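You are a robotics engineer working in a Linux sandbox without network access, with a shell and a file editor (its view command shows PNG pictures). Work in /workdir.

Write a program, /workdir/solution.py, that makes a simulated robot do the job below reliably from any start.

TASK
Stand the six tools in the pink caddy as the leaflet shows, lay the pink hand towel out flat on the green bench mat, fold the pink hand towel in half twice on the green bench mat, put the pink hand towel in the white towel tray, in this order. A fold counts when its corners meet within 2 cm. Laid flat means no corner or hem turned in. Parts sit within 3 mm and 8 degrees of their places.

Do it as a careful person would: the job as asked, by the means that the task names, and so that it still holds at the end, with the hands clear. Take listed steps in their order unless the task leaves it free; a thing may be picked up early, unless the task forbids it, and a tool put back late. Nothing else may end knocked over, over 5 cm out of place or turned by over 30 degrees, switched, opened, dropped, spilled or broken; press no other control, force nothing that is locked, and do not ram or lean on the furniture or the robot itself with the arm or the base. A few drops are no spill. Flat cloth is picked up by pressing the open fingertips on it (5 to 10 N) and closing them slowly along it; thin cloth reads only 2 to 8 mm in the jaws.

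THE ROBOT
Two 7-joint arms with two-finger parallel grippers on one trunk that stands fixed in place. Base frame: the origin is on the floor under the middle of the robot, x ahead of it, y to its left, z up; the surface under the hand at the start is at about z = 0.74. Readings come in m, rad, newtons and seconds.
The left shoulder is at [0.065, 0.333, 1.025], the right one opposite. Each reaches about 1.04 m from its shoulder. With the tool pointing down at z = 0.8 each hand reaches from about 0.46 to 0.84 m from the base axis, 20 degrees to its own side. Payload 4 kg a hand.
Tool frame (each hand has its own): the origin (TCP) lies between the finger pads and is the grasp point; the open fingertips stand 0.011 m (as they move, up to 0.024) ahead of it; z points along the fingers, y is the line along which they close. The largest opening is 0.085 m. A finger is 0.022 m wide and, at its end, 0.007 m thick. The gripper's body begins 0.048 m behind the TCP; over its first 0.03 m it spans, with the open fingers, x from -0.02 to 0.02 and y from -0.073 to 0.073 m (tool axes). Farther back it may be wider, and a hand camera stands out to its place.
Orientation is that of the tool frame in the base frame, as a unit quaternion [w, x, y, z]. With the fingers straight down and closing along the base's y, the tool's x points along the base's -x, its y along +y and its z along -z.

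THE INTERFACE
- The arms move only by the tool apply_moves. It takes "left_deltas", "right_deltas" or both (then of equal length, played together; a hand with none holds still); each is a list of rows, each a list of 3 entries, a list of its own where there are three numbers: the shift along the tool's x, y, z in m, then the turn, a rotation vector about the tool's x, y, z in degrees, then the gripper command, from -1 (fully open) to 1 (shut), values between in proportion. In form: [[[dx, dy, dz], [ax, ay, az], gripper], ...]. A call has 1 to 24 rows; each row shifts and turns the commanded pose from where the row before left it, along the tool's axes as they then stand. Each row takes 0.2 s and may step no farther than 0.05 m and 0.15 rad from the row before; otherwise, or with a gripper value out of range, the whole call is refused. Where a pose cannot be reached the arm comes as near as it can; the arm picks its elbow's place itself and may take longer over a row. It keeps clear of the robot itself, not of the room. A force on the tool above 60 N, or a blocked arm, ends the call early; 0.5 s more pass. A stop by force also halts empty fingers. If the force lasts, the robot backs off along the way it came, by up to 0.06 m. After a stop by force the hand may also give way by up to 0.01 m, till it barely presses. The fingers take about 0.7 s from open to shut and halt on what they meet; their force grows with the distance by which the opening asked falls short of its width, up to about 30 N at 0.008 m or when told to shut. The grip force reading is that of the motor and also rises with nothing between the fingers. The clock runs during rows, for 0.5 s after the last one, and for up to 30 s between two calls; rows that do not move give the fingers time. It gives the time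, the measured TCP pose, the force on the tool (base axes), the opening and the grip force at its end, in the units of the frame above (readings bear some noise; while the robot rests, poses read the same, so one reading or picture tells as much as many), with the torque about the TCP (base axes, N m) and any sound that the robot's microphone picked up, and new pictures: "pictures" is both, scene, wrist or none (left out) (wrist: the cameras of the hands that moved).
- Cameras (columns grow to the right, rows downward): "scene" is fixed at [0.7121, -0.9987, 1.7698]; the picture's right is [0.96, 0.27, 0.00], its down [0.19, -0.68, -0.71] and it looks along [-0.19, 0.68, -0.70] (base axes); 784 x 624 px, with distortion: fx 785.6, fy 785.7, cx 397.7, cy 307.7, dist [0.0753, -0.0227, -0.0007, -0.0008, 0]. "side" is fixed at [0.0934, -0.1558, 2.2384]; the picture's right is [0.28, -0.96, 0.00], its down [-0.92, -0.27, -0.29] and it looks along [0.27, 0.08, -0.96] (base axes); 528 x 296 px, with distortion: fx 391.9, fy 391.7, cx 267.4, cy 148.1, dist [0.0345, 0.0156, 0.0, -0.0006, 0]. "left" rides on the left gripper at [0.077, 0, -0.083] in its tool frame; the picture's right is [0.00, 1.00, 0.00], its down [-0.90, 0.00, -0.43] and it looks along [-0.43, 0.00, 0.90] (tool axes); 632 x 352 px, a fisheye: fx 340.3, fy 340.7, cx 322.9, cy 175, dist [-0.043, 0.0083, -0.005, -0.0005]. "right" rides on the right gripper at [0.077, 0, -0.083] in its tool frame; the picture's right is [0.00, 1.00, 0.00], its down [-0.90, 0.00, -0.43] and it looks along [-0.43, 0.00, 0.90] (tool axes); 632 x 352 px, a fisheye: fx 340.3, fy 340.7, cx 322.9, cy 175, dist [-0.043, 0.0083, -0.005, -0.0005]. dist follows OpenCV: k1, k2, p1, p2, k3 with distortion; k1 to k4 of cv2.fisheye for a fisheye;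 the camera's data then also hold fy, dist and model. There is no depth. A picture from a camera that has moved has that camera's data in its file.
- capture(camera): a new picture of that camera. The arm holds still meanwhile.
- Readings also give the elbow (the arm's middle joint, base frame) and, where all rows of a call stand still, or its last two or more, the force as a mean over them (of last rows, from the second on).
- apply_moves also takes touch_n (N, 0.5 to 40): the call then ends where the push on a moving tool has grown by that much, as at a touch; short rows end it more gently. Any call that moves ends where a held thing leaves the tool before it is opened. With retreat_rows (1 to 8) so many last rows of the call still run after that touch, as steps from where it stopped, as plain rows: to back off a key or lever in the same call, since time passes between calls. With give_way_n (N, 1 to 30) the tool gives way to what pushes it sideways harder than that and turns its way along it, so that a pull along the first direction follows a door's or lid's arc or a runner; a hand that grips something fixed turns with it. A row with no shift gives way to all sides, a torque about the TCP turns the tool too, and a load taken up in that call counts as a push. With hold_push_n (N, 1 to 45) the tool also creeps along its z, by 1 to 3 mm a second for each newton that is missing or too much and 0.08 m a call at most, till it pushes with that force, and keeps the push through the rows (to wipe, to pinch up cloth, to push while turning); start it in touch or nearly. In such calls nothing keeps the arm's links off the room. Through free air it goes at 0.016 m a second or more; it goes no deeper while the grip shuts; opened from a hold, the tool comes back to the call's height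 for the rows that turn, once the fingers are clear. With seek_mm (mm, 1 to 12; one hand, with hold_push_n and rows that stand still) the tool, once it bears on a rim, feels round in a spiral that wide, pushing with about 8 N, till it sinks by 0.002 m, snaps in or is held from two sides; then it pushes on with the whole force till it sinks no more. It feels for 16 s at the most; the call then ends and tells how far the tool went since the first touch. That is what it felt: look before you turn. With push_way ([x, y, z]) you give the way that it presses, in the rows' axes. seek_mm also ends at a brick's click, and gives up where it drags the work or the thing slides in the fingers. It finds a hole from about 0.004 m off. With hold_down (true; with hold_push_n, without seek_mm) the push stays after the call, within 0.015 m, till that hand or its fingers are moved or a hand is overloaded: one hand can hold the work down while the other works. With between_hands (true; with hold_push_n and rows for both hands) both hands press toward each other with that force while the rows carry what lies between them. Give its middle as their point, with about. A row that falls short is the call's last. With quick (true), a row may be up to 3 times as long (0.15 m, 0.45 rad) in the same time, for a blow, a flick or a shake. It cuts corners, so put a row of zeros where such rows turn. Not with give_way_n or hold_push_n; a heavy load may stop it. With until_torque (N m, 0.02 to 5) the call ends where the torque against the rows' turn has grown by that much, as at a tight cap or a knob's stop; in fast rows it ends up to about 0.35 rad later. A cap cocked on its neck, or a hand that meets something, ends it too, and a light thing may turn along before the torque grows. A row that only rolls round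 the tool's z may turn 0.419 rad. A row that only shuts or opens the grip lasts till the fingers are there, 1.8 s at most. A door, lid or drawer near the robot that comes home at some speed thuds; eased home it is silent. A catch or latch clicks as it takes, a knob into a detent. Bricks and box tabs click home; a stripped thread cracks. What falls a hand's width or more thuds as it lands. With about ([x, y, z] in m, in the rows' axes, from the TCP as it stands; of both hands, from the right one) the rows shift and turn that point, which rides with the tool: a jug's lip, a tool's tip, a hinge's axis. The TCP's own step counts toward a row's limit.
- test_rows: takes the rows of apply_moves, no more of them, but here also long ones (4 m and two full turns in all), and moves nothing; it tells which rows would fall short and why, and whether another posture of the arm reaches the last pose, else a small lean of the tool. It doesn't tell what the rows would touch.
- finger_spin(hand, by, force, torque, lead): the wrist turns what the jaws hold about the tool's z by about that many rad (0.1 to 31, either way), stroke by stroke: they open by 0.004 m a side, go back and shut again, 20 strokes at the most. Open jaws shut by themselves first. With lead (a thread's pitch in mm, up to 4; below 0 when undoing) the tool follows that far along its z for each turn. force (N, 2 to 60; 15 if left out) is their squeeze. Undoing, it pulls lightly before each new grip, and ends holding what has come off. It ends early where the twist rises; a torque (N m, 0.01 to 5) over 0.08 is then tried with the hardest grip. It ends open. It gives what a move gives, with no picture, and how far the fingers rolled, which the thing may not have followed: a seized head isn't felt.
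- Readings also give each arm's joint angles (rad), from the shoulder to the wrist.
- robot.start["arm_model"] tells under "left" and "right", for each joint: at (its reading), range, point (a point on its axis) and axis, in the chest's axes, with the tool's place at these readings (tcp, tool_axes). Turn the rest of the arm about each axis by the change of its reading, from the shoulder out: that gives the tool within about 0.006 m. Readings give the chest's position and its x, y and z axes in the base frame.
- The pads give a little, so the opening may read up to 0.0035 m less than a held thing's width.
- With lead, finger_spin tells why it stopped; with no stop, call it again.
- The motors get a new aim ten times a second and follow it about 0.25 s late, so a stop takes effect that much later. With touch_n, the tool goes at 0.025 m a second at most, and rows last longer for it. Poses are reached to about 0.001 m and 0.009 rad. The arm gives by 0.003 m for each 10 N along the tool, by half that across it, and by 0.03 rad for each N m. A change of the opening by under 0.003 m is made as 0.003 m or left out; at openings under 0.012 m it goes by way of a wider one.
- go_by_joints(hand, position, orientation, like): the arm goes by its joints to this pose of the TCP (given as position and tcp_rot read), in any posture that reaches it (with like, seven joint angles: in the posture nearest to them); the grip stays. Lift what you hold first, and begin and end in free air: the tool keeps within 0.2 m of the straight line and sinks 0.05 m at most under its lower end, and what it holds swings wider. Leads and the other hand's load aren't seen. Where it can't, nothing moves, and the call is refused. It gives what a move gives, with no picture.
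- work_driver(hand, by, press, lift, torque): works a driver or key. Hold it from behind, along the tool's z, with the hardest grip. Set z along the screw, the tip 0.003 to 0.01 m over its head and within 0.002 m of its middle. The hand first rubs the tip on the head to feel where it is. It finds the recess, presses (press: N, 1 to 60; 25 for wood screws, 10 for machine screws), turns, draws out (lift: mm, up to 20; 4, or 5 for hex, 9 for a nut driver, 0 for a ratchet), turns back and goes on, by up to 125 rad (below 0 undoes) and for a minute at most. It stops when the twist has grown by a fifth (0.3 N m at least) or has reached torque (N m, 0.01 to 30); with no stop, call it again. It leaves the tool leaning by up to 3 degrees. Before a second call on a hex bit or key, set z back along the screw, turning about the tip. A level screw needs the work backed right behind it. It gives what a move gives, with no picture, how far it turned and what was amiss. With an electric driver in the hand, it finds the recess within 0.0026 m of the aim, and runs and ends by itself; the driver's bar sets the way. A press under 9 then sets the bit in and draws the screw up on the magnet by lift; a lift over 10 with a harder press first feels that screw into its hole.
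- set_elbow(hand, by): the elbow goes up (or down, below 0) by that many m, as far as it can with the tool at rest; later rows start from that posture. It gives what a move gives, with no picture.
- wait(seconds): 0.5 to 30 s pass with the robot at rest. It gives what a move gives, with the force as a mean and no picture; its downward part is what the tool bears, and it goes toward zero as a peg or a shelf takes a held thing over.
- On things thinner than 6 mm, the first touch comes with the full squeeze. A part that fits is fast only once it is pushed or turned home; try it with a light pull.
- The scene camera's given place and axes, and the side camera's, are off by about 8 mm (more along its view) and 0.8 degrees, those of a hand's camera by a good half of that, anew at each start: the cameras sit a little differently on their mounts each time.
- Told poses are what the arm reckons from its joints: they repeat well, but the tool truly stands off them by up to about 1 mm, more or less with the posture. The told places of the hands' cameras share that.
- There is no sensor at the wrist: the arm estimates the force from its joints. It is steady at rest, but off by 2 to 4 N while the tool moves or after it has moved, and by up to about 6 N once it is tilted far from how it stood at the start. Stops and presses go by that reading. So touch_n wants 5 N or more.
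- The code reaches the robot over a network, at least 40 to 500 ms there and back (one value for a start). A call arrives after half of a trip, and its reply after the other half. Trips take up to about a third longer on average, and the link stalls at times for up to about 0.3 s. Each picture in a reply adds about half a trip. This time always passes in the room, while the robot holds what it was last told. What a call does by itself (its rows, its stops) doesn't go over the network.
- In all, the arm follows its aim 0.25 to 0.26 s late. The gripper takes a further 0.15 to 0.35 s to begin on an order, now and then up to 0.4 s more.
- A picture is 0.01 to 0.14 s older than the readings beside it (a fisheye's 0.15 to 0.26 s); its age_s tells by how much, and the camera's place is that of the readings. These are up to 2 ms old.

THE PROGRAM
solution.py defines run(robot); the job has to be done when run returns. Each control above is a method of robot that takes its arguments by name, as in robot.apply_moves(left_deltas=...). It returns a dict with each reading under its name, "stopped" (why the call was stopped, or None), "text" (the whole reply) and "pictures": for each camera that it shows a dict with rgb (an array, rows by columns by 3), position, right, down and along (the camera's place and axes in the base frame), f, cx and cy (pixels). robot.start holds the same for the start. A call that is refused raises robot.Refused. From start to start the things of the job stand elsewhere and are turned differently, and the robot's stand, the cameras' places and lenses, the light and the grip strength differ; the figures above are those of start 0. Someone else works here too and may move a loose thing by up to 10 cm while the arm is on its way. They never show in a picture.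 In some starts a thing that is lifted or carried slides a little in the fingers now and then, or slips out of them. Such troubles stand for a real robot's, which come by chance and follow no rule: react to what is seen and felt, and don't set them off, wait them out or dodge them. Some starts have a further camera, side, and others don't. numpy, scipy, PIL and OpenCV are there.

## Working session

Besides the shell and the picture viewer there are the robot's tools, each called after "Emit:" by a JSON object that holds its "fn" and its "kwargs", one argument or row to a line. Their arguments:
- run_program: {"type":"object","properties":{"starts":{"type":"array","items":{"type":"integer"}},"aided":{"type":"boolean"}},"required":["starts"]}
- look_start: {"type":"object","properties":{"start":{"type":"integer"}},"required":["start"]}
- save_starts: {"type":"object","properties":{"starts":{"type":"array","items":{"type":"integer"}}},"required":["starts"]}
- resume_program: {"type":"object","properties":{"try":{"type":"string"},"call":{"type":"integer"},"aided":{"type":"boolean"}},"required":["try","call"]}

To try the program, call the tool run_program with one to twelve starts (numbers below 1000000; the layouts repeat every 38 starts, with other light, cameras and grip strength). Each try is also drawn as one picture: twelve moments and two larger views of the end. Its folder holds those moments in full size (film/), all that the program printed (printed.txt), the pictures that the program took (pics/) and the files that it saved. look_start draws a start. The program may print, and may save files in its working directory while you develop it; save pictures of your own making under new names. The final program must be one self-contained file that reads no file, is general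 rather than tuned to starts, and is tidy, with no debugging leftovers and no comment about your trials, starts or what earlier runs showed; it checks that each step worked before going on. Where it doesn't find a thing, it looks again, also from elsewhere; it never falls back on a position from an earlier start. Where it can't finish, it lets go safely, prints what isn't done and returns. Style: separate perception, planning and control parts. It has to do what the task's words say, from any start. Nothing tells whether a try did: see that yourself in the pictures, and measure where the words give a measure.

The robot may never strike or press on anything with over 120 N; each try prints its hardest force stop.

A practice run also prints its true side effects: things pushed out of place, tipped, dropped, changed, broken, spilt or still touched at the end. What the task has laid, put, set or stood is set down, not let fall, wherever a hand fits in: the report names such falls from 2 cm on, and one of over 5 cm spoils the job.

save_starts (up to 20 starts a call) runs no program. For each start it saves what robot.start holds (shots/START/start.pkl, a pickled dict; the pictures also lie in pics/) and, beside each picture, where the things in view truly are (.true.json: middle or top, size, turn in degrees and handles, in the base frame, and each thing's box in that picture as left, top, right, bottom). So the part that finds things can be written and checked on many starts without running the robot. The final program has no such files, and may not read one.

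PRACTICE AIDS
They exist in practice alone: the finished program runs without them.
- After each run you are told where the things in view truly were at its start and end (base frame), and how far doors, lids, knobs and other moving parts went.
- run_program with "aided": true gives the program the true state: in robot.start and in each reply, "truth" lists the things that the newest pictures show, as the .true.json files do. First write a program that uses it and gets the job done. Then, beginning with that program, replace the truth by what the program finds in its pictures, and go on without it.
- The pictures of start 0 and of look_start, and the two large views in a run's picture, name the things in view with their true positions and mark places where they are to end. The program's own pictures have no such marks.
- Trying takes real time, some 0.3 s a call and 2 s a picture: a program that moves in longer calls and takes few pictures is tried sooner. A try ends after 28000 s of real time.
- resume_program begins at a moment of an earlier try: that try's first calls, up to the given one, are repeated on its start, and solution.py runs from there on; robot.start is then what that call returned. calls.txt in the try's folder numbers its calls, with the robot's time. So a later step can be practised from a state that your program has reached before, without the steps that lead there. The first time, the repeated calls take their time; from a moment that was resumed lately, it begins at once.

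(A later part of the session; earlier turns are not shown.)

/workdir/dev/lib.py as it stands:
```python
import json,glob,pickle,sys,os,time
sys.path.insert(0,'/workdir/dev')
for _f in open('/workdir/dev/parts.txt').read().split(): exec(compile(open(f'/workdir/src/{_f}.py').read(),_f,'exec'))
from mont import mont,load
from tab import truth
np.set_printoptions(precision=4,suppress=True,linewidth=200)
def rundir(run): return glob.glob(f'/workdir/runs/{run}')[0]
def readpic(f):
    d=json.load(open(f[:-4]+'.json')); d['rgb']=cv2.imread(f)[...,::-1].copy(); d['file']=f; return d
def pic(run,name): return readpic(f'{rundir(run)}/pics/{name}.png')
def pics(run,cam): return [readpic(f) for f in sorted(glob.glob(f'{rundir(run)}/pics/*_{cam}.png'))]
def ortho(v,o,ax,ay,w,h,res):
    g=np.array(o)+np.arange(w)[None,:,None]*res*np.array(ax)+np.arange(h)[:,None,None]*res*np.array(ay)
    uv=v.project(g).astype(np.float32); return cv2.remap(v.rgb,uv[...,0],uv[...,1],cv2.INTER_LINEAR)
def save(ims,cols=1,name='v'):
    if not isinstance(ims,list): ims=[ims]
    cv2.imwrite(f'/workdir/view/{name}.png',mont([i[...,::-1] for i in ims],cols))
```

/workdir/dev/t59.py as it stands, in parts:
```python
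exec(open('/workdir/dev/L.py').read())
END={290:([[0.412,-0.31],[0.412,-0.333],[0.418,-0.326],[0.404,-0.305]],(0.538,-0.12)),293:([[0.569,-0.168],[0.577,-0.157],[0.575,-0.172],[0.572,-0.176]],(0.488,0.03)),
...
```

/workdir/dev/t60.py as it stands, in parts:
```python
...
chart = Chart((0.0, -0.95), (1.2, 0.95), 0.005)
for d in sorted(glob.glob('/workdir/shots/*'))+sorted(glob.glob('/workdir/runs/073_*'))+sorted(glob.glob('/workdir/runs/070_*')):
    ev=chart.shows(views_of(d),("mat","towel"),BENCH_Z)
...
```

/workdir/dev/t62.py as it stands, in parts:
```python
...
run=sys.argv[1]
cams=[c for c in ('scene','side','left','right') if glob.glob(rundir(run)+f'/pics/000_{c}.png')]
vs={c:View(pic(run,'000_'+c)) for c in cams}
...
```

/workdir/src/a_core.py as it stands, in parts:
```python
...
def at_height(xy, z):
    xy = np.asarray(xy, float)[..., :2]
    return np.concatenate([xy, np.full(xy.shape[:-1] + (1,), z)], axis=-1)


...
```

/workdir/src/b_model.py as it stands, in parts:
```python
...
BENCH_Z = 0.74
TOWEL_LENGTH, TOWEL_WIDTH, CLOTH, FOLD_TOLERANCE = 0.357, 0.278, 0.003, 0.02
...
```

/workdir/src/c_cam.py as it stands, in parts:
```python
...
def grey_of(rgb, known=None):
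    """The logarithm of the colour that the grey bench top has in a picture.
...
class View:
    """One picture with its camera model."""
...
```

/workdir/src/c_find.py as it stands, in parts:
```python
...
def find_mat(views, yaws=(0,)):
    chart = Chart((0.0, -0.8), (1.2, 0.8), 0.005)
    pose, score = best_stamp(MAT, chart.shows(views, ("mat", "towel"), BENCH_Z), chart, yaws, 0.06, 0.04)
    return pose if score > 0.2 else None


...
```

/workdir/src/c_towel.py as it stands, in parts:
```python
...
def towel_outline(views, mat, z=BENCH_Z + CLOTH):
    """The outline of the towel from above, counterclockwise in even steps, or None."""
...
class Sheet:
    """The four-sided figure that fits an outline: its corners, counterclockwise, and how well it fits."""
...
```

View /workdir/view/a.png

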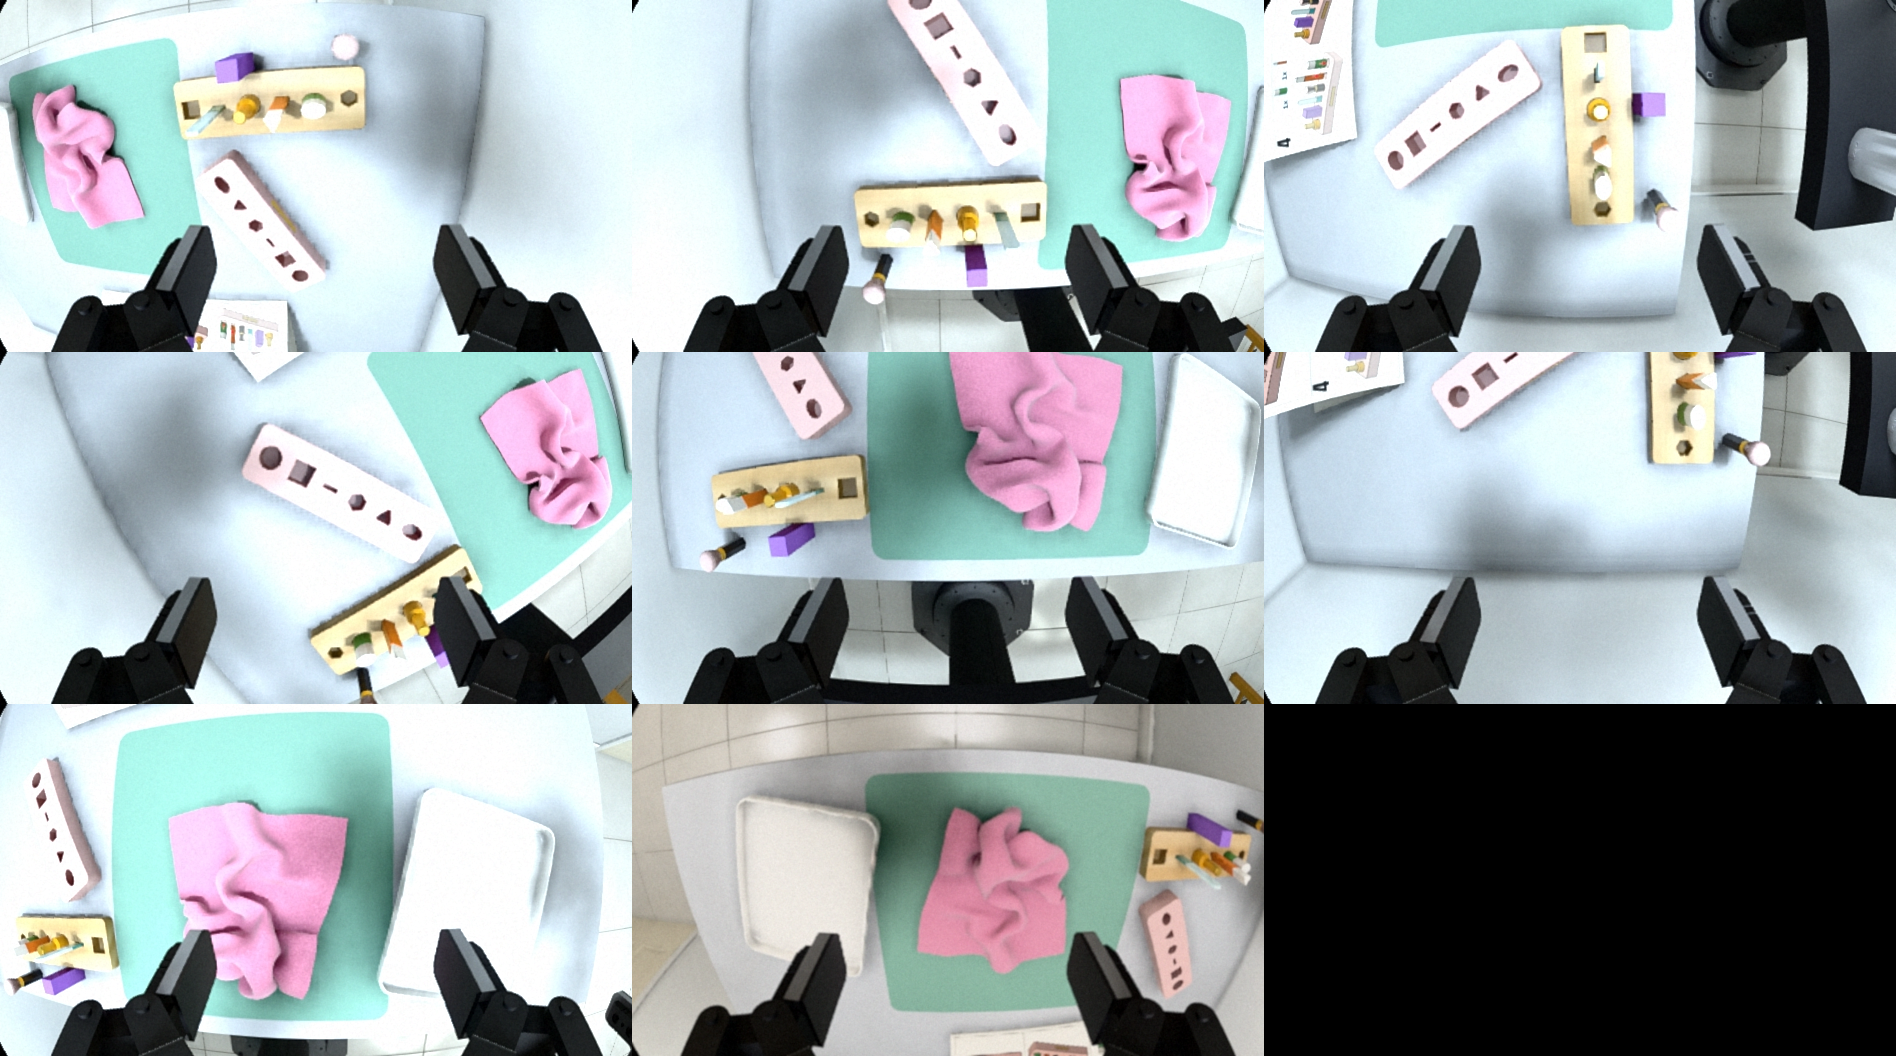

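```bash
cd /workdir; cat > dev/t63.py <<'E'
exec(open('/workdir/dev/L.py').read())
seen={}
for d in sorted(glob.glob('/workdir/runs/*_start*'))+sorted(glob.glob('/workdir/shots/*')):
    s=d.split('start')[-1] if 'runs' in d else d.split('/')[-1]
    if s in seen: continue
    fs=glob.glob(d+'/pics/*0_left.png')+glob.glob(d+'/*left.png')
    if not fs: continue
    f=sorted(fs)[0]
    try: seen[s]=[np.exp(grey_of(cv2.imread(f.replace('left',c))[...,::-1].copy())).mean() for c in ('left','right')]+[d]
    except Exception as e: pass
print(len(seen))
for k in (0,1):
    L=sorted(seen.items(),key=lambda kv:-kv[1][k]); print([(s,int(v[k])) for s,v in L[:14]], [(s,int(v[k])) for s,v in L[-4:]])
E
timeout 200 python3 dev/t63.py; cat dev/t55.py dev/t59.py
```

```text
136
[('853953', 249), ('695107', 204), ('35', 203), ('99', 202), ('22', 199), ('247', 195), ('118', 194), ('209', 194), ('90', 193), ('126', 192), ('17', 192), ('12', 191), ('36', 190), ('81', 190)] [('100', 132), ('160', 131), ('127', 130), ('170', 129)]
[('695107', 240), ('118', 228), ('250', 219), ('129', 217), ('580144', 217), ('137', 216), ('121', 213), ('65', 208), ('247', 206), ('638918', 205), ('81', 205), ('77', 202), ('290', 202), ('853953', 202)] [('58', 137), ('15', 131), ('409', 129), ('293', 113)]
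exec(open('/workdir/dev/L.py').read())
import sys,json
run=sys.argv[1]; P=pics(run,'left')+pics(run,'right')
P.sort(key=lambda p:p['file'])
ims=[]
for p in P:
    if p['position'][2]>1.15 and int(os.path.basename(p['file'])[:3])>int(sys.argv[2]):
        im=np.ascontiguousarray(p['rgb'][:, 110:530]).copy(); cv2.putText(im,os.path.basename(p['file'])[:-4],(5,20),0,0.7,(255,255,0),2); ims.append(cv2.resize(im,None,fx=0.72,fy=0.72,interpolation=cv2.INTER_AREA))
while len(ims)%5: ims.append(ims[0]*0)
cv2.imwrite(f'/workdir/view/{sys.argv[3]}.png',np.vstack([np.hstack(ims[k:k+5]) for k in range(0,len(ims),5)])[...,::-1])
exec(open('/workdir/dev/L.py').read())
END={290:([[0.412,-0.31],[0.412,-0.333],[0.418,-0.326],[0.404,-0.305]],(0.538,-0.12)),293:([[0.569,-0.168],[0.577,-0.157],[0.575,-0.172],[0.572,-0.176]],(0.488,0.03)),
28:([[0.763,-0.179],[0.763,-0.177],[0.763,-0.19],[0.765,-0.185]],(0.738,0.03)),30:([[0.491,-0.363],[0.496,-0.364],[0.49,-0.356],[0.497,-0.354]],(0.538,-0.12)),
31:([[0.631,-0.281],[0.633,-0.285],[0.63,-0.293],[0.636,-0.291]],(0.738,0.03)),32:([[0.512,-0.21],[0.502,-0.209],[0.501,-0.218],[0.5,-0.216]],(0.638,-0.02)),
33:([[0.602,-0.292],[0.598,-0.288],[0.595,-0.303],[0.61,-0.303]],(0.588,-0.07)),34:([[0.549,-0.127],[0.552,-0.127],[0.547,-0.136],[0.553,-0.133]],(0.488,0.13)),
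35:([[0.495,-0.265],[0.502,-0.261],[0.491,-0.27],[0.502,-0.273]],(0.538,-0.12)),36:([[0.44,-0.447],[0.447,-0.44],[0.439,-0.435],[0.441,-0.433]],(0.538,-0.12))}
ims=[]
for st,(c,m) in END.items():
    c=np.array(c); run=f'073_start{st}'; mat=upright(m,0.74,0)
    P=sorted(pics(run,'left')+pics(run,'right'),key=lambda p:p['file']); P=[p for p in P if p['position'][2]>1.15][-3:]
    out=[]
    for j,p in enumerate(P):
        cam=p['file'].split('_')[-1][:-4]; v=View(p,None,View(pics(run,cam)[0]).grey)
        s=Sheet(towel_outline([v],mat,BENCH_Z+4*CLOTH))
        if j==2:
            ow=90; hw=0 if c[:,0].mean()>s.middle[0] else 180; out.append('est %.0f'%(1e3*corner_spread(v,s,ow,hw,BENCH_Z+4*CLOTH)))
        out.append('%s d%.0f'%((s.sides*1e3).round().astype(int),s.dent*1e3))
        if st in (290,293,33,34):
            o=at_height(s.middle+[0.12,0.12],BENCH_Z+0.012); im=ortho(v,o,[0,-1,0],[-1,0,0],400,400,0.0006)
            if j==2:
                for k,q in enumerate(c): cv2.circle(im,(int((o[1]-q[1])/0.0006),int((o[0]-q[0])/0.0006)),3,(0,255,255),1)
            ims.append(im)
    print(st,'true %.1f'%(1e3*max(np.linalg.norm(a-b) for a in c for b in c)),*out)
save(ims,3,'a')
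```

```bash
cd /workdir; cat src/d_cloth.py
```

```text
# ---------------------------------------------------------------- pinching and laying cloth

PINCH_OPENING, PEEL_OPENING, PACKET_OPENING, HOVER, WIPE = 0.05, 0.03, 0.06, 0.06, 0.025
HEM_INSET, SIDE_INSET = PINCH_OPENING / 2 + 0.01, 0.014
PITCHES = (0, 12, -12, 24, -24)
FARTHEST_HANG, HANDY_REACH, FIRST_SKEW = 0.21, 0.5, 2.4


@dataclass
class Pinch:
    """Where on the towel a hand takes hold: for each turn off the best closing line, the place.

    The best closing line has the heading outward, toward the edge that will lead. With a lean
    the rear finger stands lower than the front one.
    """
    outward: float
    places: dict
    side: int = 0
    layers: int = 1
    opening: float = PINCH_OPENING
    lean: float = 0.0

    @property
    def point(self):
        return next(iter(self.places.values()))


@dataclass
class Lay:
    """How hanging cloth of some length is laid: the hands go the way and end about a point, at most span apart.

    They start so far back that the lower hem is dragged a little, which keeps it from turning under.
    At the end the pinched pleat is wiped out, and the cloth so much farther ahead.
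    """
    end: np.ndarray
    way: float
    length: float
    span: float
    drag: float
    wipes, tilts, leans = True, (0, 15, 30, 45, -15), (0,) * 9

    def curve(self, side, span):
        """The fingertips' way on one side (1 is left, going forward)."""
        share = np.linspace(1, 0, 8)
        back = np.r_[(self.length + self.drag) * share * (0.55 + 0.45 * share), 0.0]
        xy = self.end + side * span / 2 * direction(self.way + 90) - np.outer(back, direction(self.way))
        return np.c_[xy, BENCH_Z + np.r_[0.025 + self.length * share, 0.006 + CLOTH]]

    def lifting(self, pose, top):
        halfway = pose.toward(top, 0.5)
        return [pose.raised(0.05), halfway.raised(min(0.05, 0.5 * (top.p[2] - pose.p[2]))), top]

    def leaving(self, R, opening):
        """How a hand with these axes lets go: its two shifts, and the opening."""
        ahead = at_height(direction(self.way), 0.0)
        return opening / 2 * R[:, 1] * np.sign(R[:, 1] @ ahead), WIPE * ahead, opening + 0.005


@dataclass
class Stowing:
    """How the folded towel is drawn by its crease over the tray's rim, to lie about a middle.

    The hand leans back meanwhile. This keeps the bend that the layers have at the pinch, so they do not shear.
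    """
    start: np.ndarray
    middle: np.ndarray
    way: float
    lean: float
    span, wipes, tilts = 0.0, False, (0,)

    @property
    def leans(self):
        return self.lean * np.array([1, 1, 1, 1, 0.7, 0.3])

    def curve(self, side, span):
        first = (self.start - self.middle) @ direction(self.way)
        ahead = np.maximum([-0.112, -0.062, -0.032, -0.007, 0.018, 0.04], first)
        heights = np.array([0.07, 0.07, 0.065, 0.052, 0.038, 0.028])
        return np.c_[self.middle + np.outer(ahead, direction(self.way)), BENCH_Z + heights]

    def lifting(self, pose, top):
        R = leaning(pose.R, heading(pose.R[:2, 1] * np.sign(pose.R[:2, 1] @ direction(self.way))), 0.8 * self.lean)
        return [by_fingertips(pose.to_world(UP * fingertip_reach(0.0)) + 0.055 * UP, R), top]

    def leaving(self, R, opening):
        ahead = at_height(direction(self.way), 0.0)
        return 0.015 * ahead + 0.004 * UP, 0.012 * ahead + 0.02 * UP, 0.035


@dataclass
class Fold:
    """The measures of a fold.

    The layers are pinched at an inset from the side, by leaning hands. These come down to a height
    over the bench, short of the mirror image of their pinches by what the crease takes up.
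    """
    layers: int
    thickness: float
    opening: float
    hem: float
    inset: float
    lean: float
    height: float
    short: float
    release: float
    brush: tuple

    @property
    def slide(self):
        return self.opening / 2 - 0.004


FIRST_FOLDS = (Fold(1, CLOTH, 0.026, 0.008, 0.022, 4, 0.021, 0.008, 0.021, ((0.015, 0.004), (0.015, 0.015))),
               Fold(1, CLOTH, 0.04, 0.014, 0.024, 4, 0.024, 0.012, 0.026, ((0.026, 0.005), (0.015, 0.015))))
SECOND_FOLD = Fold(2, 4 * CLOTH, 0.05, 0.017, 0.086, 8, 0.035, 0.0135, 0.03, ((0.045, -0.005), (0.015, 0.015)))


@dataclass
class Turnover:
    """How an edge is laid on the opposite one: on each side the fingertips go in an arc from their start.

    The goals are the corners that stay down, and the skew (degrees) turns the upper half against them.
    At the end the fingers open a little and brush the hem forward, so that it falls flat.
    """
    fold: Fold
    way: float
    length: float
    skew: float
    starts: dict
    goals: dict
    wipes, tilts, leans = False, Lay.tilts, Lay.leans

    @property
    def span(self):
        return np.linalg.norm(self.starts[max(self.starts)] - self.starts[min(self.starts)])

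    def end(self, side):
        start, across = self.starts[side], direction(self.way + 90)
        reach = self.goals[side] - side * self.fold.inset * across - start
        end = start + 2 * reach - (self.length + self.fold.short) * unit(reach)
        pivot = np.mean(list(self.goals.values()), axis=0) - 0.75 * self.length * direction(self.way)
        return pivot + rot("z", self.skew)[:2, :2] @ (end - pivot)

    def curve(self, side, span):
        angle, travel = np.radians(np.linspace(0, 180, 9)), self.end(side) - self.starts[side]
        free = self.length - 2 * (self.fold.hem + self.fold.slide) - 0.01
        height = np.linspace(0.012, self.fold.height, 9) + 0.36 * free * np.sin(angle)
        return np.c_[self.starts[side] + np.outer((1 - np.cos(angle)) / 2, travel), BENCH_Z + height]

    def lifting(self, pose, top):
        return [top]

    def leaving(self, R, opening):
        ahead = at_height(direction(self.way), 0.0)
        return *(along * ahead + up * UP for along, up in self.fold.brush), self.fold.release


def leaning(R, way, lean):
    """These axes of a hand, with its fingers turned toward the way by so many degrees."""
    return rot(at_height(direction(way - 90), 0.0), lean) @ R


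def by_fingertips(point, R, opening=0.0):
    """The hand's pose with the middle of its fingertips at the point."""
    return Pose(point - R[:, 2] * fingertip_reach(opening), R)


@dataclass
class Hold:
    """One hand's part in a carry: its pinch and pose there, its side, and its axes at the top and end of the lay."""
    pinch: Pinch
    pose: Pose
    top: np.ndarray
    end: np.ndarray
    cost: float

    def lifting(self, lay, span):
        return lay.lifting(self.pose, self.laying(lay, span)[0])

    def laying(self, lay, span):
        points = lay.curve(self.pinch.side, span)
        shares = np.clip(np.linspace(0, 1.2, len(points)), 0, 1)
        axes = (Pose(np.zeros(3), self.top).toward(Pose(np.zeros(3), self.end), share).R for share in shares)
        return [by_fingertips(point, leaning(R, lay.way, lean)) for point, R, lean in zip(points, axes, lay.leans)]


def poses_of(holds):
    return {hand: hold.pose for hand, hold in holds.items()}


def opening_of(holds):
    return max(hold.pinch.opening for hold in holds.values())


def above(arm, pose):
    """The pose raised over all things."""
    return arm.within_reach(pose.raised(CEILING + 0.03 - pose.p[2]))


def aside(arm, pose):
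    """The pose raised over all things, and toward the arm's own side."""
    return arm.within_reach(above(arm, pose).shifted([0, 0.08 * np.sign(arm.shoulder[1]), 0]))


def at_ease(arm, pose):
    q = arm.posture(pose)
    return q is not None and arm.joint_margin(q) > 0.1 and q[3] > 0.25


def has_room(around, pose, opening):
    hand = {gripper(opening): ORIGIN}
    return min(around.gap(pose, hand), around.leaflet_gap(pose, hand) + 0.03) > 0.002


def ways_to_hold(around, pinch, lay, span):
    """The holds that one hand can take at a pinch and keep through the lay, with their postures; the best first."""
    arm, curve = around.arm, lay.curve(pinch.side, lay.span)

    def on_curve(R, k):
        return by_fingertips(curve[k], leaning(R, lay.way, lay.leans[k]))

    @functools.cache
    def suits_end(yaw, pitch):
        R = hand_axes(yaw, pitch)
        last, opening = left_at(lay, on_curve(R, -1), R, pinch.opening)
        return has_room(around, last, opening) and at_ease(arm, last) and at_ease(arm, on_curve(R, -2))

    choices = itertools.product(pinch.places, (90, -90), PITCHES)
    for turn, flip, pitch in sorted(choices, key=lambda choice: 1.5 * abs(choice[0]) + abs(choice[2])):
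        yaw = lay.way + turn + flip
        end = next((hand_axes(yaw, last) for last in (pitch,) + PITCHES if suits_end(yaw, last)), None)
        R = leaning(hand_axes(pinch.outward + turn + flip, pitch), pinch.outward, pinch.lean)
        height = BENCH_Z + pinch.layers * CLOTH * (0.5 if pinch.lean else 1.0) + 0.011 * abs(R[2, 0])
        pose = by_fingertips(at_height(pinch.places[turn], height), R, pinch.opening)
        if end is None or not (has_room(around, pose, pinch.opening) and at_ease(arm, pose)):
            continue
        tops = (rot("y", -tilt) @ hand_axes(yaw, pitch) for tilt in lay.tilts)
        top = next((R for R in tops if at_ease(arm, on_curve(R, 0))), None)
        if top is not None and at_ease(arm, pose.raised(HOVER)):
            hold = Hold(pinch, pose, top, end, (1.5 * abs(turn) + abs(pitch)) / 20)
            postures = postures_along(around, hold, lay, span)
            if postures is not None:
                yield hold, postures


def left_at(lay, end, R, opening):
    """The hand's pose and opening once it has let go at the end of a lay, pressing a little."""
    *shifts, last_opening = lay.leaving(R, opening)
    return end.shifted(sum(shifts) - 0.006 * UP), last_opening


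def postures_along(around, hold, lay, span):
    """The arm's postures at the poses of a carry, or None."""
    arm, opening, laying = around.arm, hold.pinch.opening, hold.laying(lay, lay.span)
    stages = [(pose, opening) for pose in (above(arm, hold.pose), hold.pose.raised(HOVER), hold.pose)]
    stages += [(pose, 0.01) for pose in hold.lifting(lay, span) + laying[2::2]]
    return postures_through(around, stages + [left_at(lay, laying[-1], hold.end, opening)])


def postures_through(around, stages):
    """The arm's postures at these poses and openings, where it can follow them and keeps clear; else None."""
    arm = around.arm
    if not all(has_room(around, pose, opening) for pose, opening in stages):
        return None
    q, postures = arm.posture(stages[0][0]), []
    for pose, _ in stages:
        steps = None if q is None else arm.follow(q, [pose])
        q = steps and steps[-1]
        if q is None or arm.joint_margin(q) < 0.08 or q[3] < 0.2 or around.gap(pose, {}, q) < 0.002:
            return None
        postures.append((pose, q))
    for (start, _), (goal, width) in zip(stages, stages[1:]):
        shares = np.linspace(0, 1, steps_between(start, goal, 0.02, 0.2) + 1)[1:-1]
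        if any(around.gap(start.toward(goal, share), {gripper(width): ORIGIN}) < 0.002 for share in shares):
            return None
    return postures


def hands_apart(arms, first, second):
    hand = gripper(PINCH_OPENING)
    return all(gap_of_balls(arms[0].balls(qa), arms[1].balls(qb)) > 0.01 and gap_between(hand, a, hand, b) > 0.012
               for (a, qa), (b, qb) in zip(first, second))


def plan_carry(arounds, pinches, lay):
    """How the hands take hold at one or two pinches, so that they can lift the towel and lay it; or None."""
    if not all(pinch.places for pinch in pinches):
        return None
    span = np.linalg.norm(pinches[0].point - pinches[-1].point)
    leftward = math.cos(math.radians(lay.way)) * (pinches[0].side - pinches[-1].side) / 2
    orders = [HANDS, HANDS[::-1]][::1 if leftward > 0 else -1][:1 if abs(leftward) > 0.7 else 2]
    for hands in orders:
        holds = [ways_to_hold(arounds[hand], pinch, lay, span) for hand, pinch in zip(hands, pinches)]
        best = list(itertools.takewhile(bool, (next(more, None) for more in holds)))
        if len(best) < len(holds):
            continue
        options = [[first, *itertools.islice(more, 7 if span else 0)] for first, more in zip(best, holds)]
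        for choice in sorted(itertools.product(*options), key=lambda choice: sum(hold.cost for hold, _ in choice)):
            if not span or hands_apart([arounds[hand].arm for hand in hands], choice[0][1], choice[1][1]):
                return {hand: hold for hand, (hold, _) in zip(hands, choice)}, lay
    return None


def first_carry(arounds, wishes):
    """The plan for the first of these pinches and lays that the arms can do, or None."""
    return next(filter(None, (plan_carry(arounds, pinches, lay) for pinches, lay in wishes)), None)


# ---------------------------------------------------------------- spreading, folding and stowing


def plan_spread_place(things):
    """Where the open towel is clear of all things and lies best on the mat: its middle and its turn."""
    rim = at_height(box(TOWEL_LENGTH, TOWEL_WIDTH), 0.0)
    rim = np.r_[rim, points_along(rim, np.roll(rim, -1, axis=0), 0.01)[0]]
    shifts = Chart((-0.035, -0.08), (-0.01, 0.1), 0.005).xy.reshape(-1, 2)
    best, most = None, -np.inf
    for turn in range(-30, 31, 3):
        points = things[MAT].p[:2] + shifts[:, None] + (rim @ rot("z", turn).T)[:, :2]
        room = np.min([off_footprint(*thing, points).min(axis=1) for thing in without(things).items()], axis=0)
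        overhang = off_footprint(MAT, things[MAT], points).max(axis=1)
        merit = (2 * np.minimum(room, 0.012) + 0.5 * np.minimum(room, 0.035) - np.maximum(overhang, -0.01)
                 - 0.1 * np.linalg.norm(shifts - [-0.02, 0], axis=1) - 1e-4 * abs(turn))
        if merit.max() > most:
            best, most = (things[MAT].p[:2] + shifts[merit.argmax()], turn), merit.max()
    return best


def place_for_fingers(outline, tip, outward, side_inset):
    """The place nearest to the tip at which both open fingertips stand on the cloth, or None."""
    chart = Chart(tip.point - 0.11, tip.point + 0.11, 0.001)
    mask = cv2.fillPoly(np.zeros(chart.xy.shape[:2], np.float32), [np.round(chart.index(outline)).astype(np.int32)], 1)
    places = chart.xy[40:-40, 40:-40].reshape(-1, 2)
    soles = [along * direction(outward) + across * direction(outward + 90)
             for along in (-HEM_INSET, 0, HEM_INSET) for across in (-side_inset, side_inset)]
    places = places[np.all([sample(mask, chart.index(places + sole)) > 0.5 for sole in soles], axis=0)]
    return places[np.linalg.norm(places - tip.point, axis=1).argmin()] if len(places) else None


def pinch_at_tip(outline, tip, outward, side, layers):
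    """A pinch near a tip. Where several layers are expected it is a narrow one, which takes only the top one."""
    opening, inset = (PINCH_OPENING, SIDE_INSET) if layers == 1 else (PEEL_OPENING, SIDE_INSET + 0.01)
    places = {turn: place_for_fingers(outline, tip, outward + turn, inset) for turn in (0, 20, -20, 40, -40, 65, -65)}
    return Pinch(outward, {turn: place for turn, place in places.items() if place is not None}, side, layers, opening)


def edges_to_take(outline, tips):
    """Pairs of tips that may be the ends of a short edge, each with a merit and the edge's outward heading."""
    found = []
    for first, second in itertools.permutations(tips, 2):
        edge = second.point - first.point
        length, outward = np.linalg.norm(edge), heading(edge) - 90
        beyond = ((outline - first.point) @ direction(outward)).max()
        if 0.11 < length < TOWEL_WIDTH + 0.015 and beyond < 0.06:
            unlike = sum(abs(tip.angle - 90) for tip in (first, second))
            found.append((0.5 * length - 0.001 * unlike - 1.5 * beyond, first, second, wrap(outward)))
    return found


def lays_of_spreading(mat, place, away):
    """Ways to lay the hanging towel at the place, going away from the robot or toward it; the best first."""
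    middle, turn = place
    way, length = turn + (0 if away else 180), TOWEL_LENGTH - HEM_INSET - PINCH_OPENING / 2
    end = middle + (length - TOWEL_LENGTH / 2 - WIPE) * direction(way)
    if away:
        options = [(end - short * direction(way), drag) for short, drag in ((0, 0.08), (0, 0.05), (0.025, 0.05))]
    else:
        end = end + (end[0] + length - mat.p[0] - FARTHEST_HANG) * direction(way)
        options = [(end + drag * direction(way), drag) for drag in (0.03, 0.015, 0.0)]
    return [Lay(end + beside * direction(turn + 90), way, length, TOWEL_WIDTH - 2 * SIDE_INSET, drag)
            for beside in (0, 0.014, -0.014) for end, drag in options]


def plan_spreading(arounds, outline, place, facing, layers):
    """The carry that takes the towel by the ends of a short edge and lays it out at the place; or None.

    An edge that faces the given way is preferred.
    """
    edges = edges_to_take(outline, tips_of(outline))
    edges.sort(key=lambda edge: -edge[0] - 0.06 * math.cos(math.radians(edge[3] - facing)))

    def wishes():
        for _, first, second, outward in edges[:4]:
            pinches = [pinch_at_tip(outline, tip, outward + np.clip(wrap(along - 90 - outward), -40, 40), side, layers)
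                       for tip, along, side in ((first, first.going, -1), (second, second.coming, 1))]
            for away in [True] * (abs(outward) < 120) + [False] * (abs(outward) > 60):
                yield from ((pinches, lay) for lay in lays_of_spreading(arounds["left"].mat, place, away))

    return first_carry(arounds, wishes())


def plan_drawing_out(arounds, outline, place, facing, layers):
    """The carry by which one hand lifts the towel by a tip, so that it falls open, and draws it out; or None."""
    middle, way = place

    def oddness(tip):
        return abs(tip.angle - 90) - 40 * math.cos(math.radians(tip.outward - facing))

    pinches = (pinch_at_tip(outline, tip, tip.outward, 0, layers) for tip in sorted(tips_of(outline), key=oddness))
    lays = [Lay(middle + ahead * direction(way), way, length, 0.0, 0.03)
            for length, ahead in ((0.38, 0.15), (0.34, 0.13), (0.3, 0.11), (0.24, 0.09))]
    return first_carry(arounds, (([pinch], lay) for pinch in pinches for lay in lays))


def plan_holding_down(around, lay):
    """A pose in which a hand's open fingertips stand on the middle of the cloth just laid; or None."""
    point = at_height(lay.end - 0.2 * direction(lay.way), BENCH_Z + CLOTH)
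    poses = (by_fingertips(point, hand_axes(yaw, 0), PINCH_OPENING) for yaw in (180, 90, 270, 0))
    return next((pose for pose in poses if has_room(around, pose, PINCH_OPENING) and at_ease(around.arm, pose)), None)


def plan_turnover(arounds, sheet, fold, way, sides, draw, skew=0.0):
    """The carry that draws the towel back and turns its rear edge over on the one that faces the way; or None.

    The edge is taken at its left (side 1), its right (-1) or both. The rear fingers stand just off the hem,
    so that it rides up between the jaws, while the front ones slide the towel back.
    """
    right_front, left_front, left_back, right_back = np.roll(sheet.corners, -sheet.toward(way), axis=0)
    ahead, left = unit(right_front + left_front - left_back - right_back), unit(left_back - right_back)
    corners = {1: (left_back, left_front), -1: (right_back, right_front)}
    points = {side: corners[side][0] - side * fold.inset * left + fold.hem * ahead for side in sides}
    length = TOWEL_LENGTH if fold.layers == 1 else np.linalg.norm(np.subtract(*corners[sides[0]]))
    lay = Turnover(fold, heading(ahead), length, skew, {side: points[side] - draw * ahead for side in sides},
                   {side: corners[side][1] - (fold.slide + draw) * ahead for side in sides})
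    pinches = [Pinch(lay.way, {0: points[side]}, side, fold.layers, fold.opening, fold.lean) for side in sides]
    return plan_carry(arounds, pinches, lay)


def plan_second_fold(arounds, sheet, first_way, way):
    """One hand takes both layers, on the side of the hems."""
    side = int(np.sign(wrap(first_way - way)))
    plans = (plan_turnover(arounds, sheet, SECOND_FOLD, way, [side], draw) for draw in (0.0, 0.04))
    return next(filter(None, plans), None)


def sheet_at(middle, turn, length, width):
    corners = at_height(box(length, width), 0.0) @ rot("z", turn).T
    return Sheet(middle + points_along(corners, np.roll(corners, -1, axis=0), OUTLINE_STEP)[0][:, :2])


def plan_folding(arounds, sheet, fold):
    """The carry of the first fold and the way of the second, such that the arms can do both; or None.

    The second fold pushes the inner layers out, so the first lays its half a little toward the second's way.
    """
    k = int((sheet.sides[:2] + sheet.sides[2:]).argmax())
    away = wrap(heading(sheet.edges[k] - sheet.edges[k + 2]), 180)
    options = [(way, draw, sheet.middle + (TOWEL_LENGTH / 4 - fold.slide - draw) * direction(way))
               for way in (away, away + 180) for draw in np.arange(0, 0.19, 0.03)]
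    options.sort(key=lambda option: abs(option[2][0] - HANDY_REACH) + 1.2 * option[1])
    for leeway, second, (way, draw, place) in itertools.product((1, 0), (away + 90, away - 90), options):
        strips = (sheet_at(place + leeway * shift, away, TOWEL_LENGTH / 2, TOWEL_WIDTH) for shift in box(0.03, 0.016))
        if all(plan_second_fold(arounds, strip, way, second) for strip in strips):
            plan = plan_turnover(arounds, sheet, fold, way, [1, -1], draw, FIRST_SKEW * np.sign(wrap(second - way)))
            if plan:
                return plan, second
    return None


def way_into(tray, start):
    """The heading across the tray's long side that leads into it from a place."""
    return wrap(tray.yaw + 180 * ((tray.p[:2] - start) @ direction(tray.yaw) < 0))


def plan_stowing(arounds, sheet, open_way, tray):
    """The carry that takes the folded towel into the tray, if it lies before it with its last crease ahead; or None.

    All layers are pinched, with one finger just off the crease.
    """
    k, way = sheet.toward(open_way + 180), way_into(tray, sheet.middle)
    outward, off = heading(sheet.edges[k]) - 90, np.abs(tray.to_local(at_height(sheet.middle, 0.0)))
    if abs(wrap(way - outward)) > 16 or off[0] > 0.28 or off[1] > 0.055:
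        return None
    point = sheet.corners[k] + sheet.edges[k] / 2 - 0.022 * direction(outward)
    pinch = Pinch(outward, {0: point}, 0, 4, PACKET_OPENING, -11)
    way += np.clip(wrap(outward - way), -6, 6)
    return first_carry(arounds, (([pinch], Stowing(point, tray.p[:2], way, lean)) for lean in (38, 30, 20, 10)))


def plan_sliding(arounds, sheet, hem_way, stops):
    """The hand and its poses that, pressing on the folded towel, slide it by stops (middle and turn); or None."""
    things, mat = arounds["left"].things, arounds["left"].mat
    for middle, turn in stops[1:]:
        outline = sheet.moved(middle, turn).outline
        if (min(off_footprint(*thing, outline).min() for thing in things.items()) < 0.008
                or outline[:, 0].min() < mat.p[0] + BENCH_FRONT - 0.02):
            return None
    for pitch, hand, flip in itertools.product(PITCHES[:3], HANDS[::-1], (90, -90)):
        around, height = arounds[hand], BENCH_Z + 4 * CLOTH + 0.011 * abs(math.sin(math.radians(pitch)))
        path = [by_fingertips(at_height(middle, height), hand_axes(hem_way + flip + turn, pitch), FULL_OPENING)
                for middle, turn in stops]
        if postures_through(around, [(pose, FULL_OPENING) for pose in [above(around.arm, path[0])] + path]):
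            return hand, path
    return None


def plan_lining_up(arounds, sheet, hem_way, open_way, tray, free_place):
    """The slide that brings the folded towel before the tray, with its last crease ahead; or None."""
    outward = heading(sheet.edges[sheet.toward(open_way + 180)]) - 90
    for slant, distance in itertools.product((0, 10, -10), (0.215, 0.25)):
        way = way_into(tray, free_place) + slant
        goal, turn = tray.p[:2] - distance * direction(way), wrap(way - outward)
        if plan_stowing(arounds, sheet.moved(goal, turn), open_way + turn, tray) is None:
            continue
        turns = [turn] if abs(turn) < 120 else [turn, turn - 360 * np.sign(turn)]
        for pivot, turn in itertools.product(((sheet.middle + goal) / 2, free_place), turns):
            stops = [(sheet.middle, 0.0)] + [(pivot, share * turn) for share in np.linspace(0, 1, 7)] + [(goal, turn)]
            plan = plan_sliding(arounds, sheet, hem_way, stops)
            if plan:
                return plan
    return None
```

```bash
cd /workdir; cat > dev/t64.py <<'E'
exec(open('/workdir/dev/L.py').read())
ims=[]
for run in sys.argv[1:]:
    cams=[c for c in ('scene','side','left','right') if glob.glob(rundir(run)+f'/pics/000_{c}.png')]
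    mat=find_mat([View(pic(run,'000_'+c)) for c in cams])
    P=sorted(pics(run,'left')+pics(run,'right'),key=lambda p:p['file']); P=[p for p in P if p['position'][2]>1.15][-4:]
    for j,p in enumerate(P):
        cam=p['file'].split('_')[-1][:-4]; v=View(p,None,View(pics(run,cam)[0]).grey)
        s=Sheet(towel_outline([v],mat,BENCH_Z+4*CLOTH))
        print(run,p['file'][-13:],s.middle,(s.sides*1e3).round().astype(int),round(s.dent*1e3,1))
        o=at_height(s.middle+[0.16,0.16],BENCH_Z+0.012); im=ortho(v,o,[0,-1,0],[-1,0,0],457,457,0.0007)
        cv2.putText(im,run[9:]+' '+os.path.basename(p['file'])[:-4],(5,20),0,0.6,(255,255,0),2)
        ims.append(im)
save(ims,4,'a')
E
timeout 200 python3 dev/t64.py 075_start379 075_start126197 075_start580144 073_start290; tail -32 runs/075_start379/calls.txt | tr '\n' ';'
```

```text
075_start379 /226_left.png [ 0.5514 -0.0587] [175 267 175 272] 4.4
075_start379 /249_left.png [ 0.5423 -0.1317] [179 143 177 147] 3.3
075_start379 /264_left.png [ 0.6491 -0.0982] [179 148 178 144] 5.0
075_start379 284_right.png [ 0.6151 -0.3341] [177 142 171 154] 7.9
075_start126197 /278_left.png [ 0.5419 -0.0568] [176 277 177 279] 8.0
075_start126197 /300_left.png [ 0.5308 -0.1225] [183 153 179 146] 5.0
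075_start126197 /314_left.png [ 0.6459 -0.1031] [174 145 187 145] 5.4
075_start126197 334_right.png [ 0.6052 -0.337 ] [148 181 148 173] 9.0
075_start580144 /247_left.png [ 0.4425 -0.1196] [285 173 274 171] 4.8
075_start580144 /270_left.png [ 0.4394 -0.0721] [180 135 175 141] 6.1
075_start580144 /284_left.png [ 0.5191 -0.2812] [148 177 133 174] 5.1
075_start580144 304_right.png [ 0.5346 -0.4994] [151 181 135 174] 4.9
073_start290 /528_left.png [ 0.5971 -0.0621] [170 271 170 268] 5.6
073_start290 /550_left.png [ 0.6006 -0.1281] [142 169 142 177] 3.7
073_start290 /563_left.png [ 0.4931 -0.1265] [142 169 135 174] 5.1
073_start290 583_right.png [ 0.5052 -0.363 ] [147 177 145 172] 7.0
211 491.2 s go_by_joints;212 498.4 s go_by_joints;213 500.0 s apply_moves;214 501.0 s apply_moves;215 503.2 s apply_moves;216 508.8 s apply_moves;217 512.0 s apply_moves;218 513.4 s apply_moves;219 514.9 s apply_moves;220 517.5 s go_by_joints;221 521.2 s go_by_joints;222 521.3 s capture;223 524.3 s apply_moves;224 527.9 s go_by_joints;225 536.4 s go_by_joints;226 538.0 s apply_moves;227 539.2 s apply_moves;228 540.9 s apply_moves;229 542.5 s apply_moves;230 545.8 s apply_moves;231 547.4 s apply_moves;232 549.6 s apply_moves;233 552.8 s apply_moves;234 554.9 s apply_moves;235 555.9 s apply_moves;236 557.2 s apply_moves;237 559.4 s apply_moves;238 560.6 s apply_moves;239 561.7 s apply_moves;240 570.9 s go_by_joints;241 571.0 s capture;242 575.3 s go_by_joints;
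```

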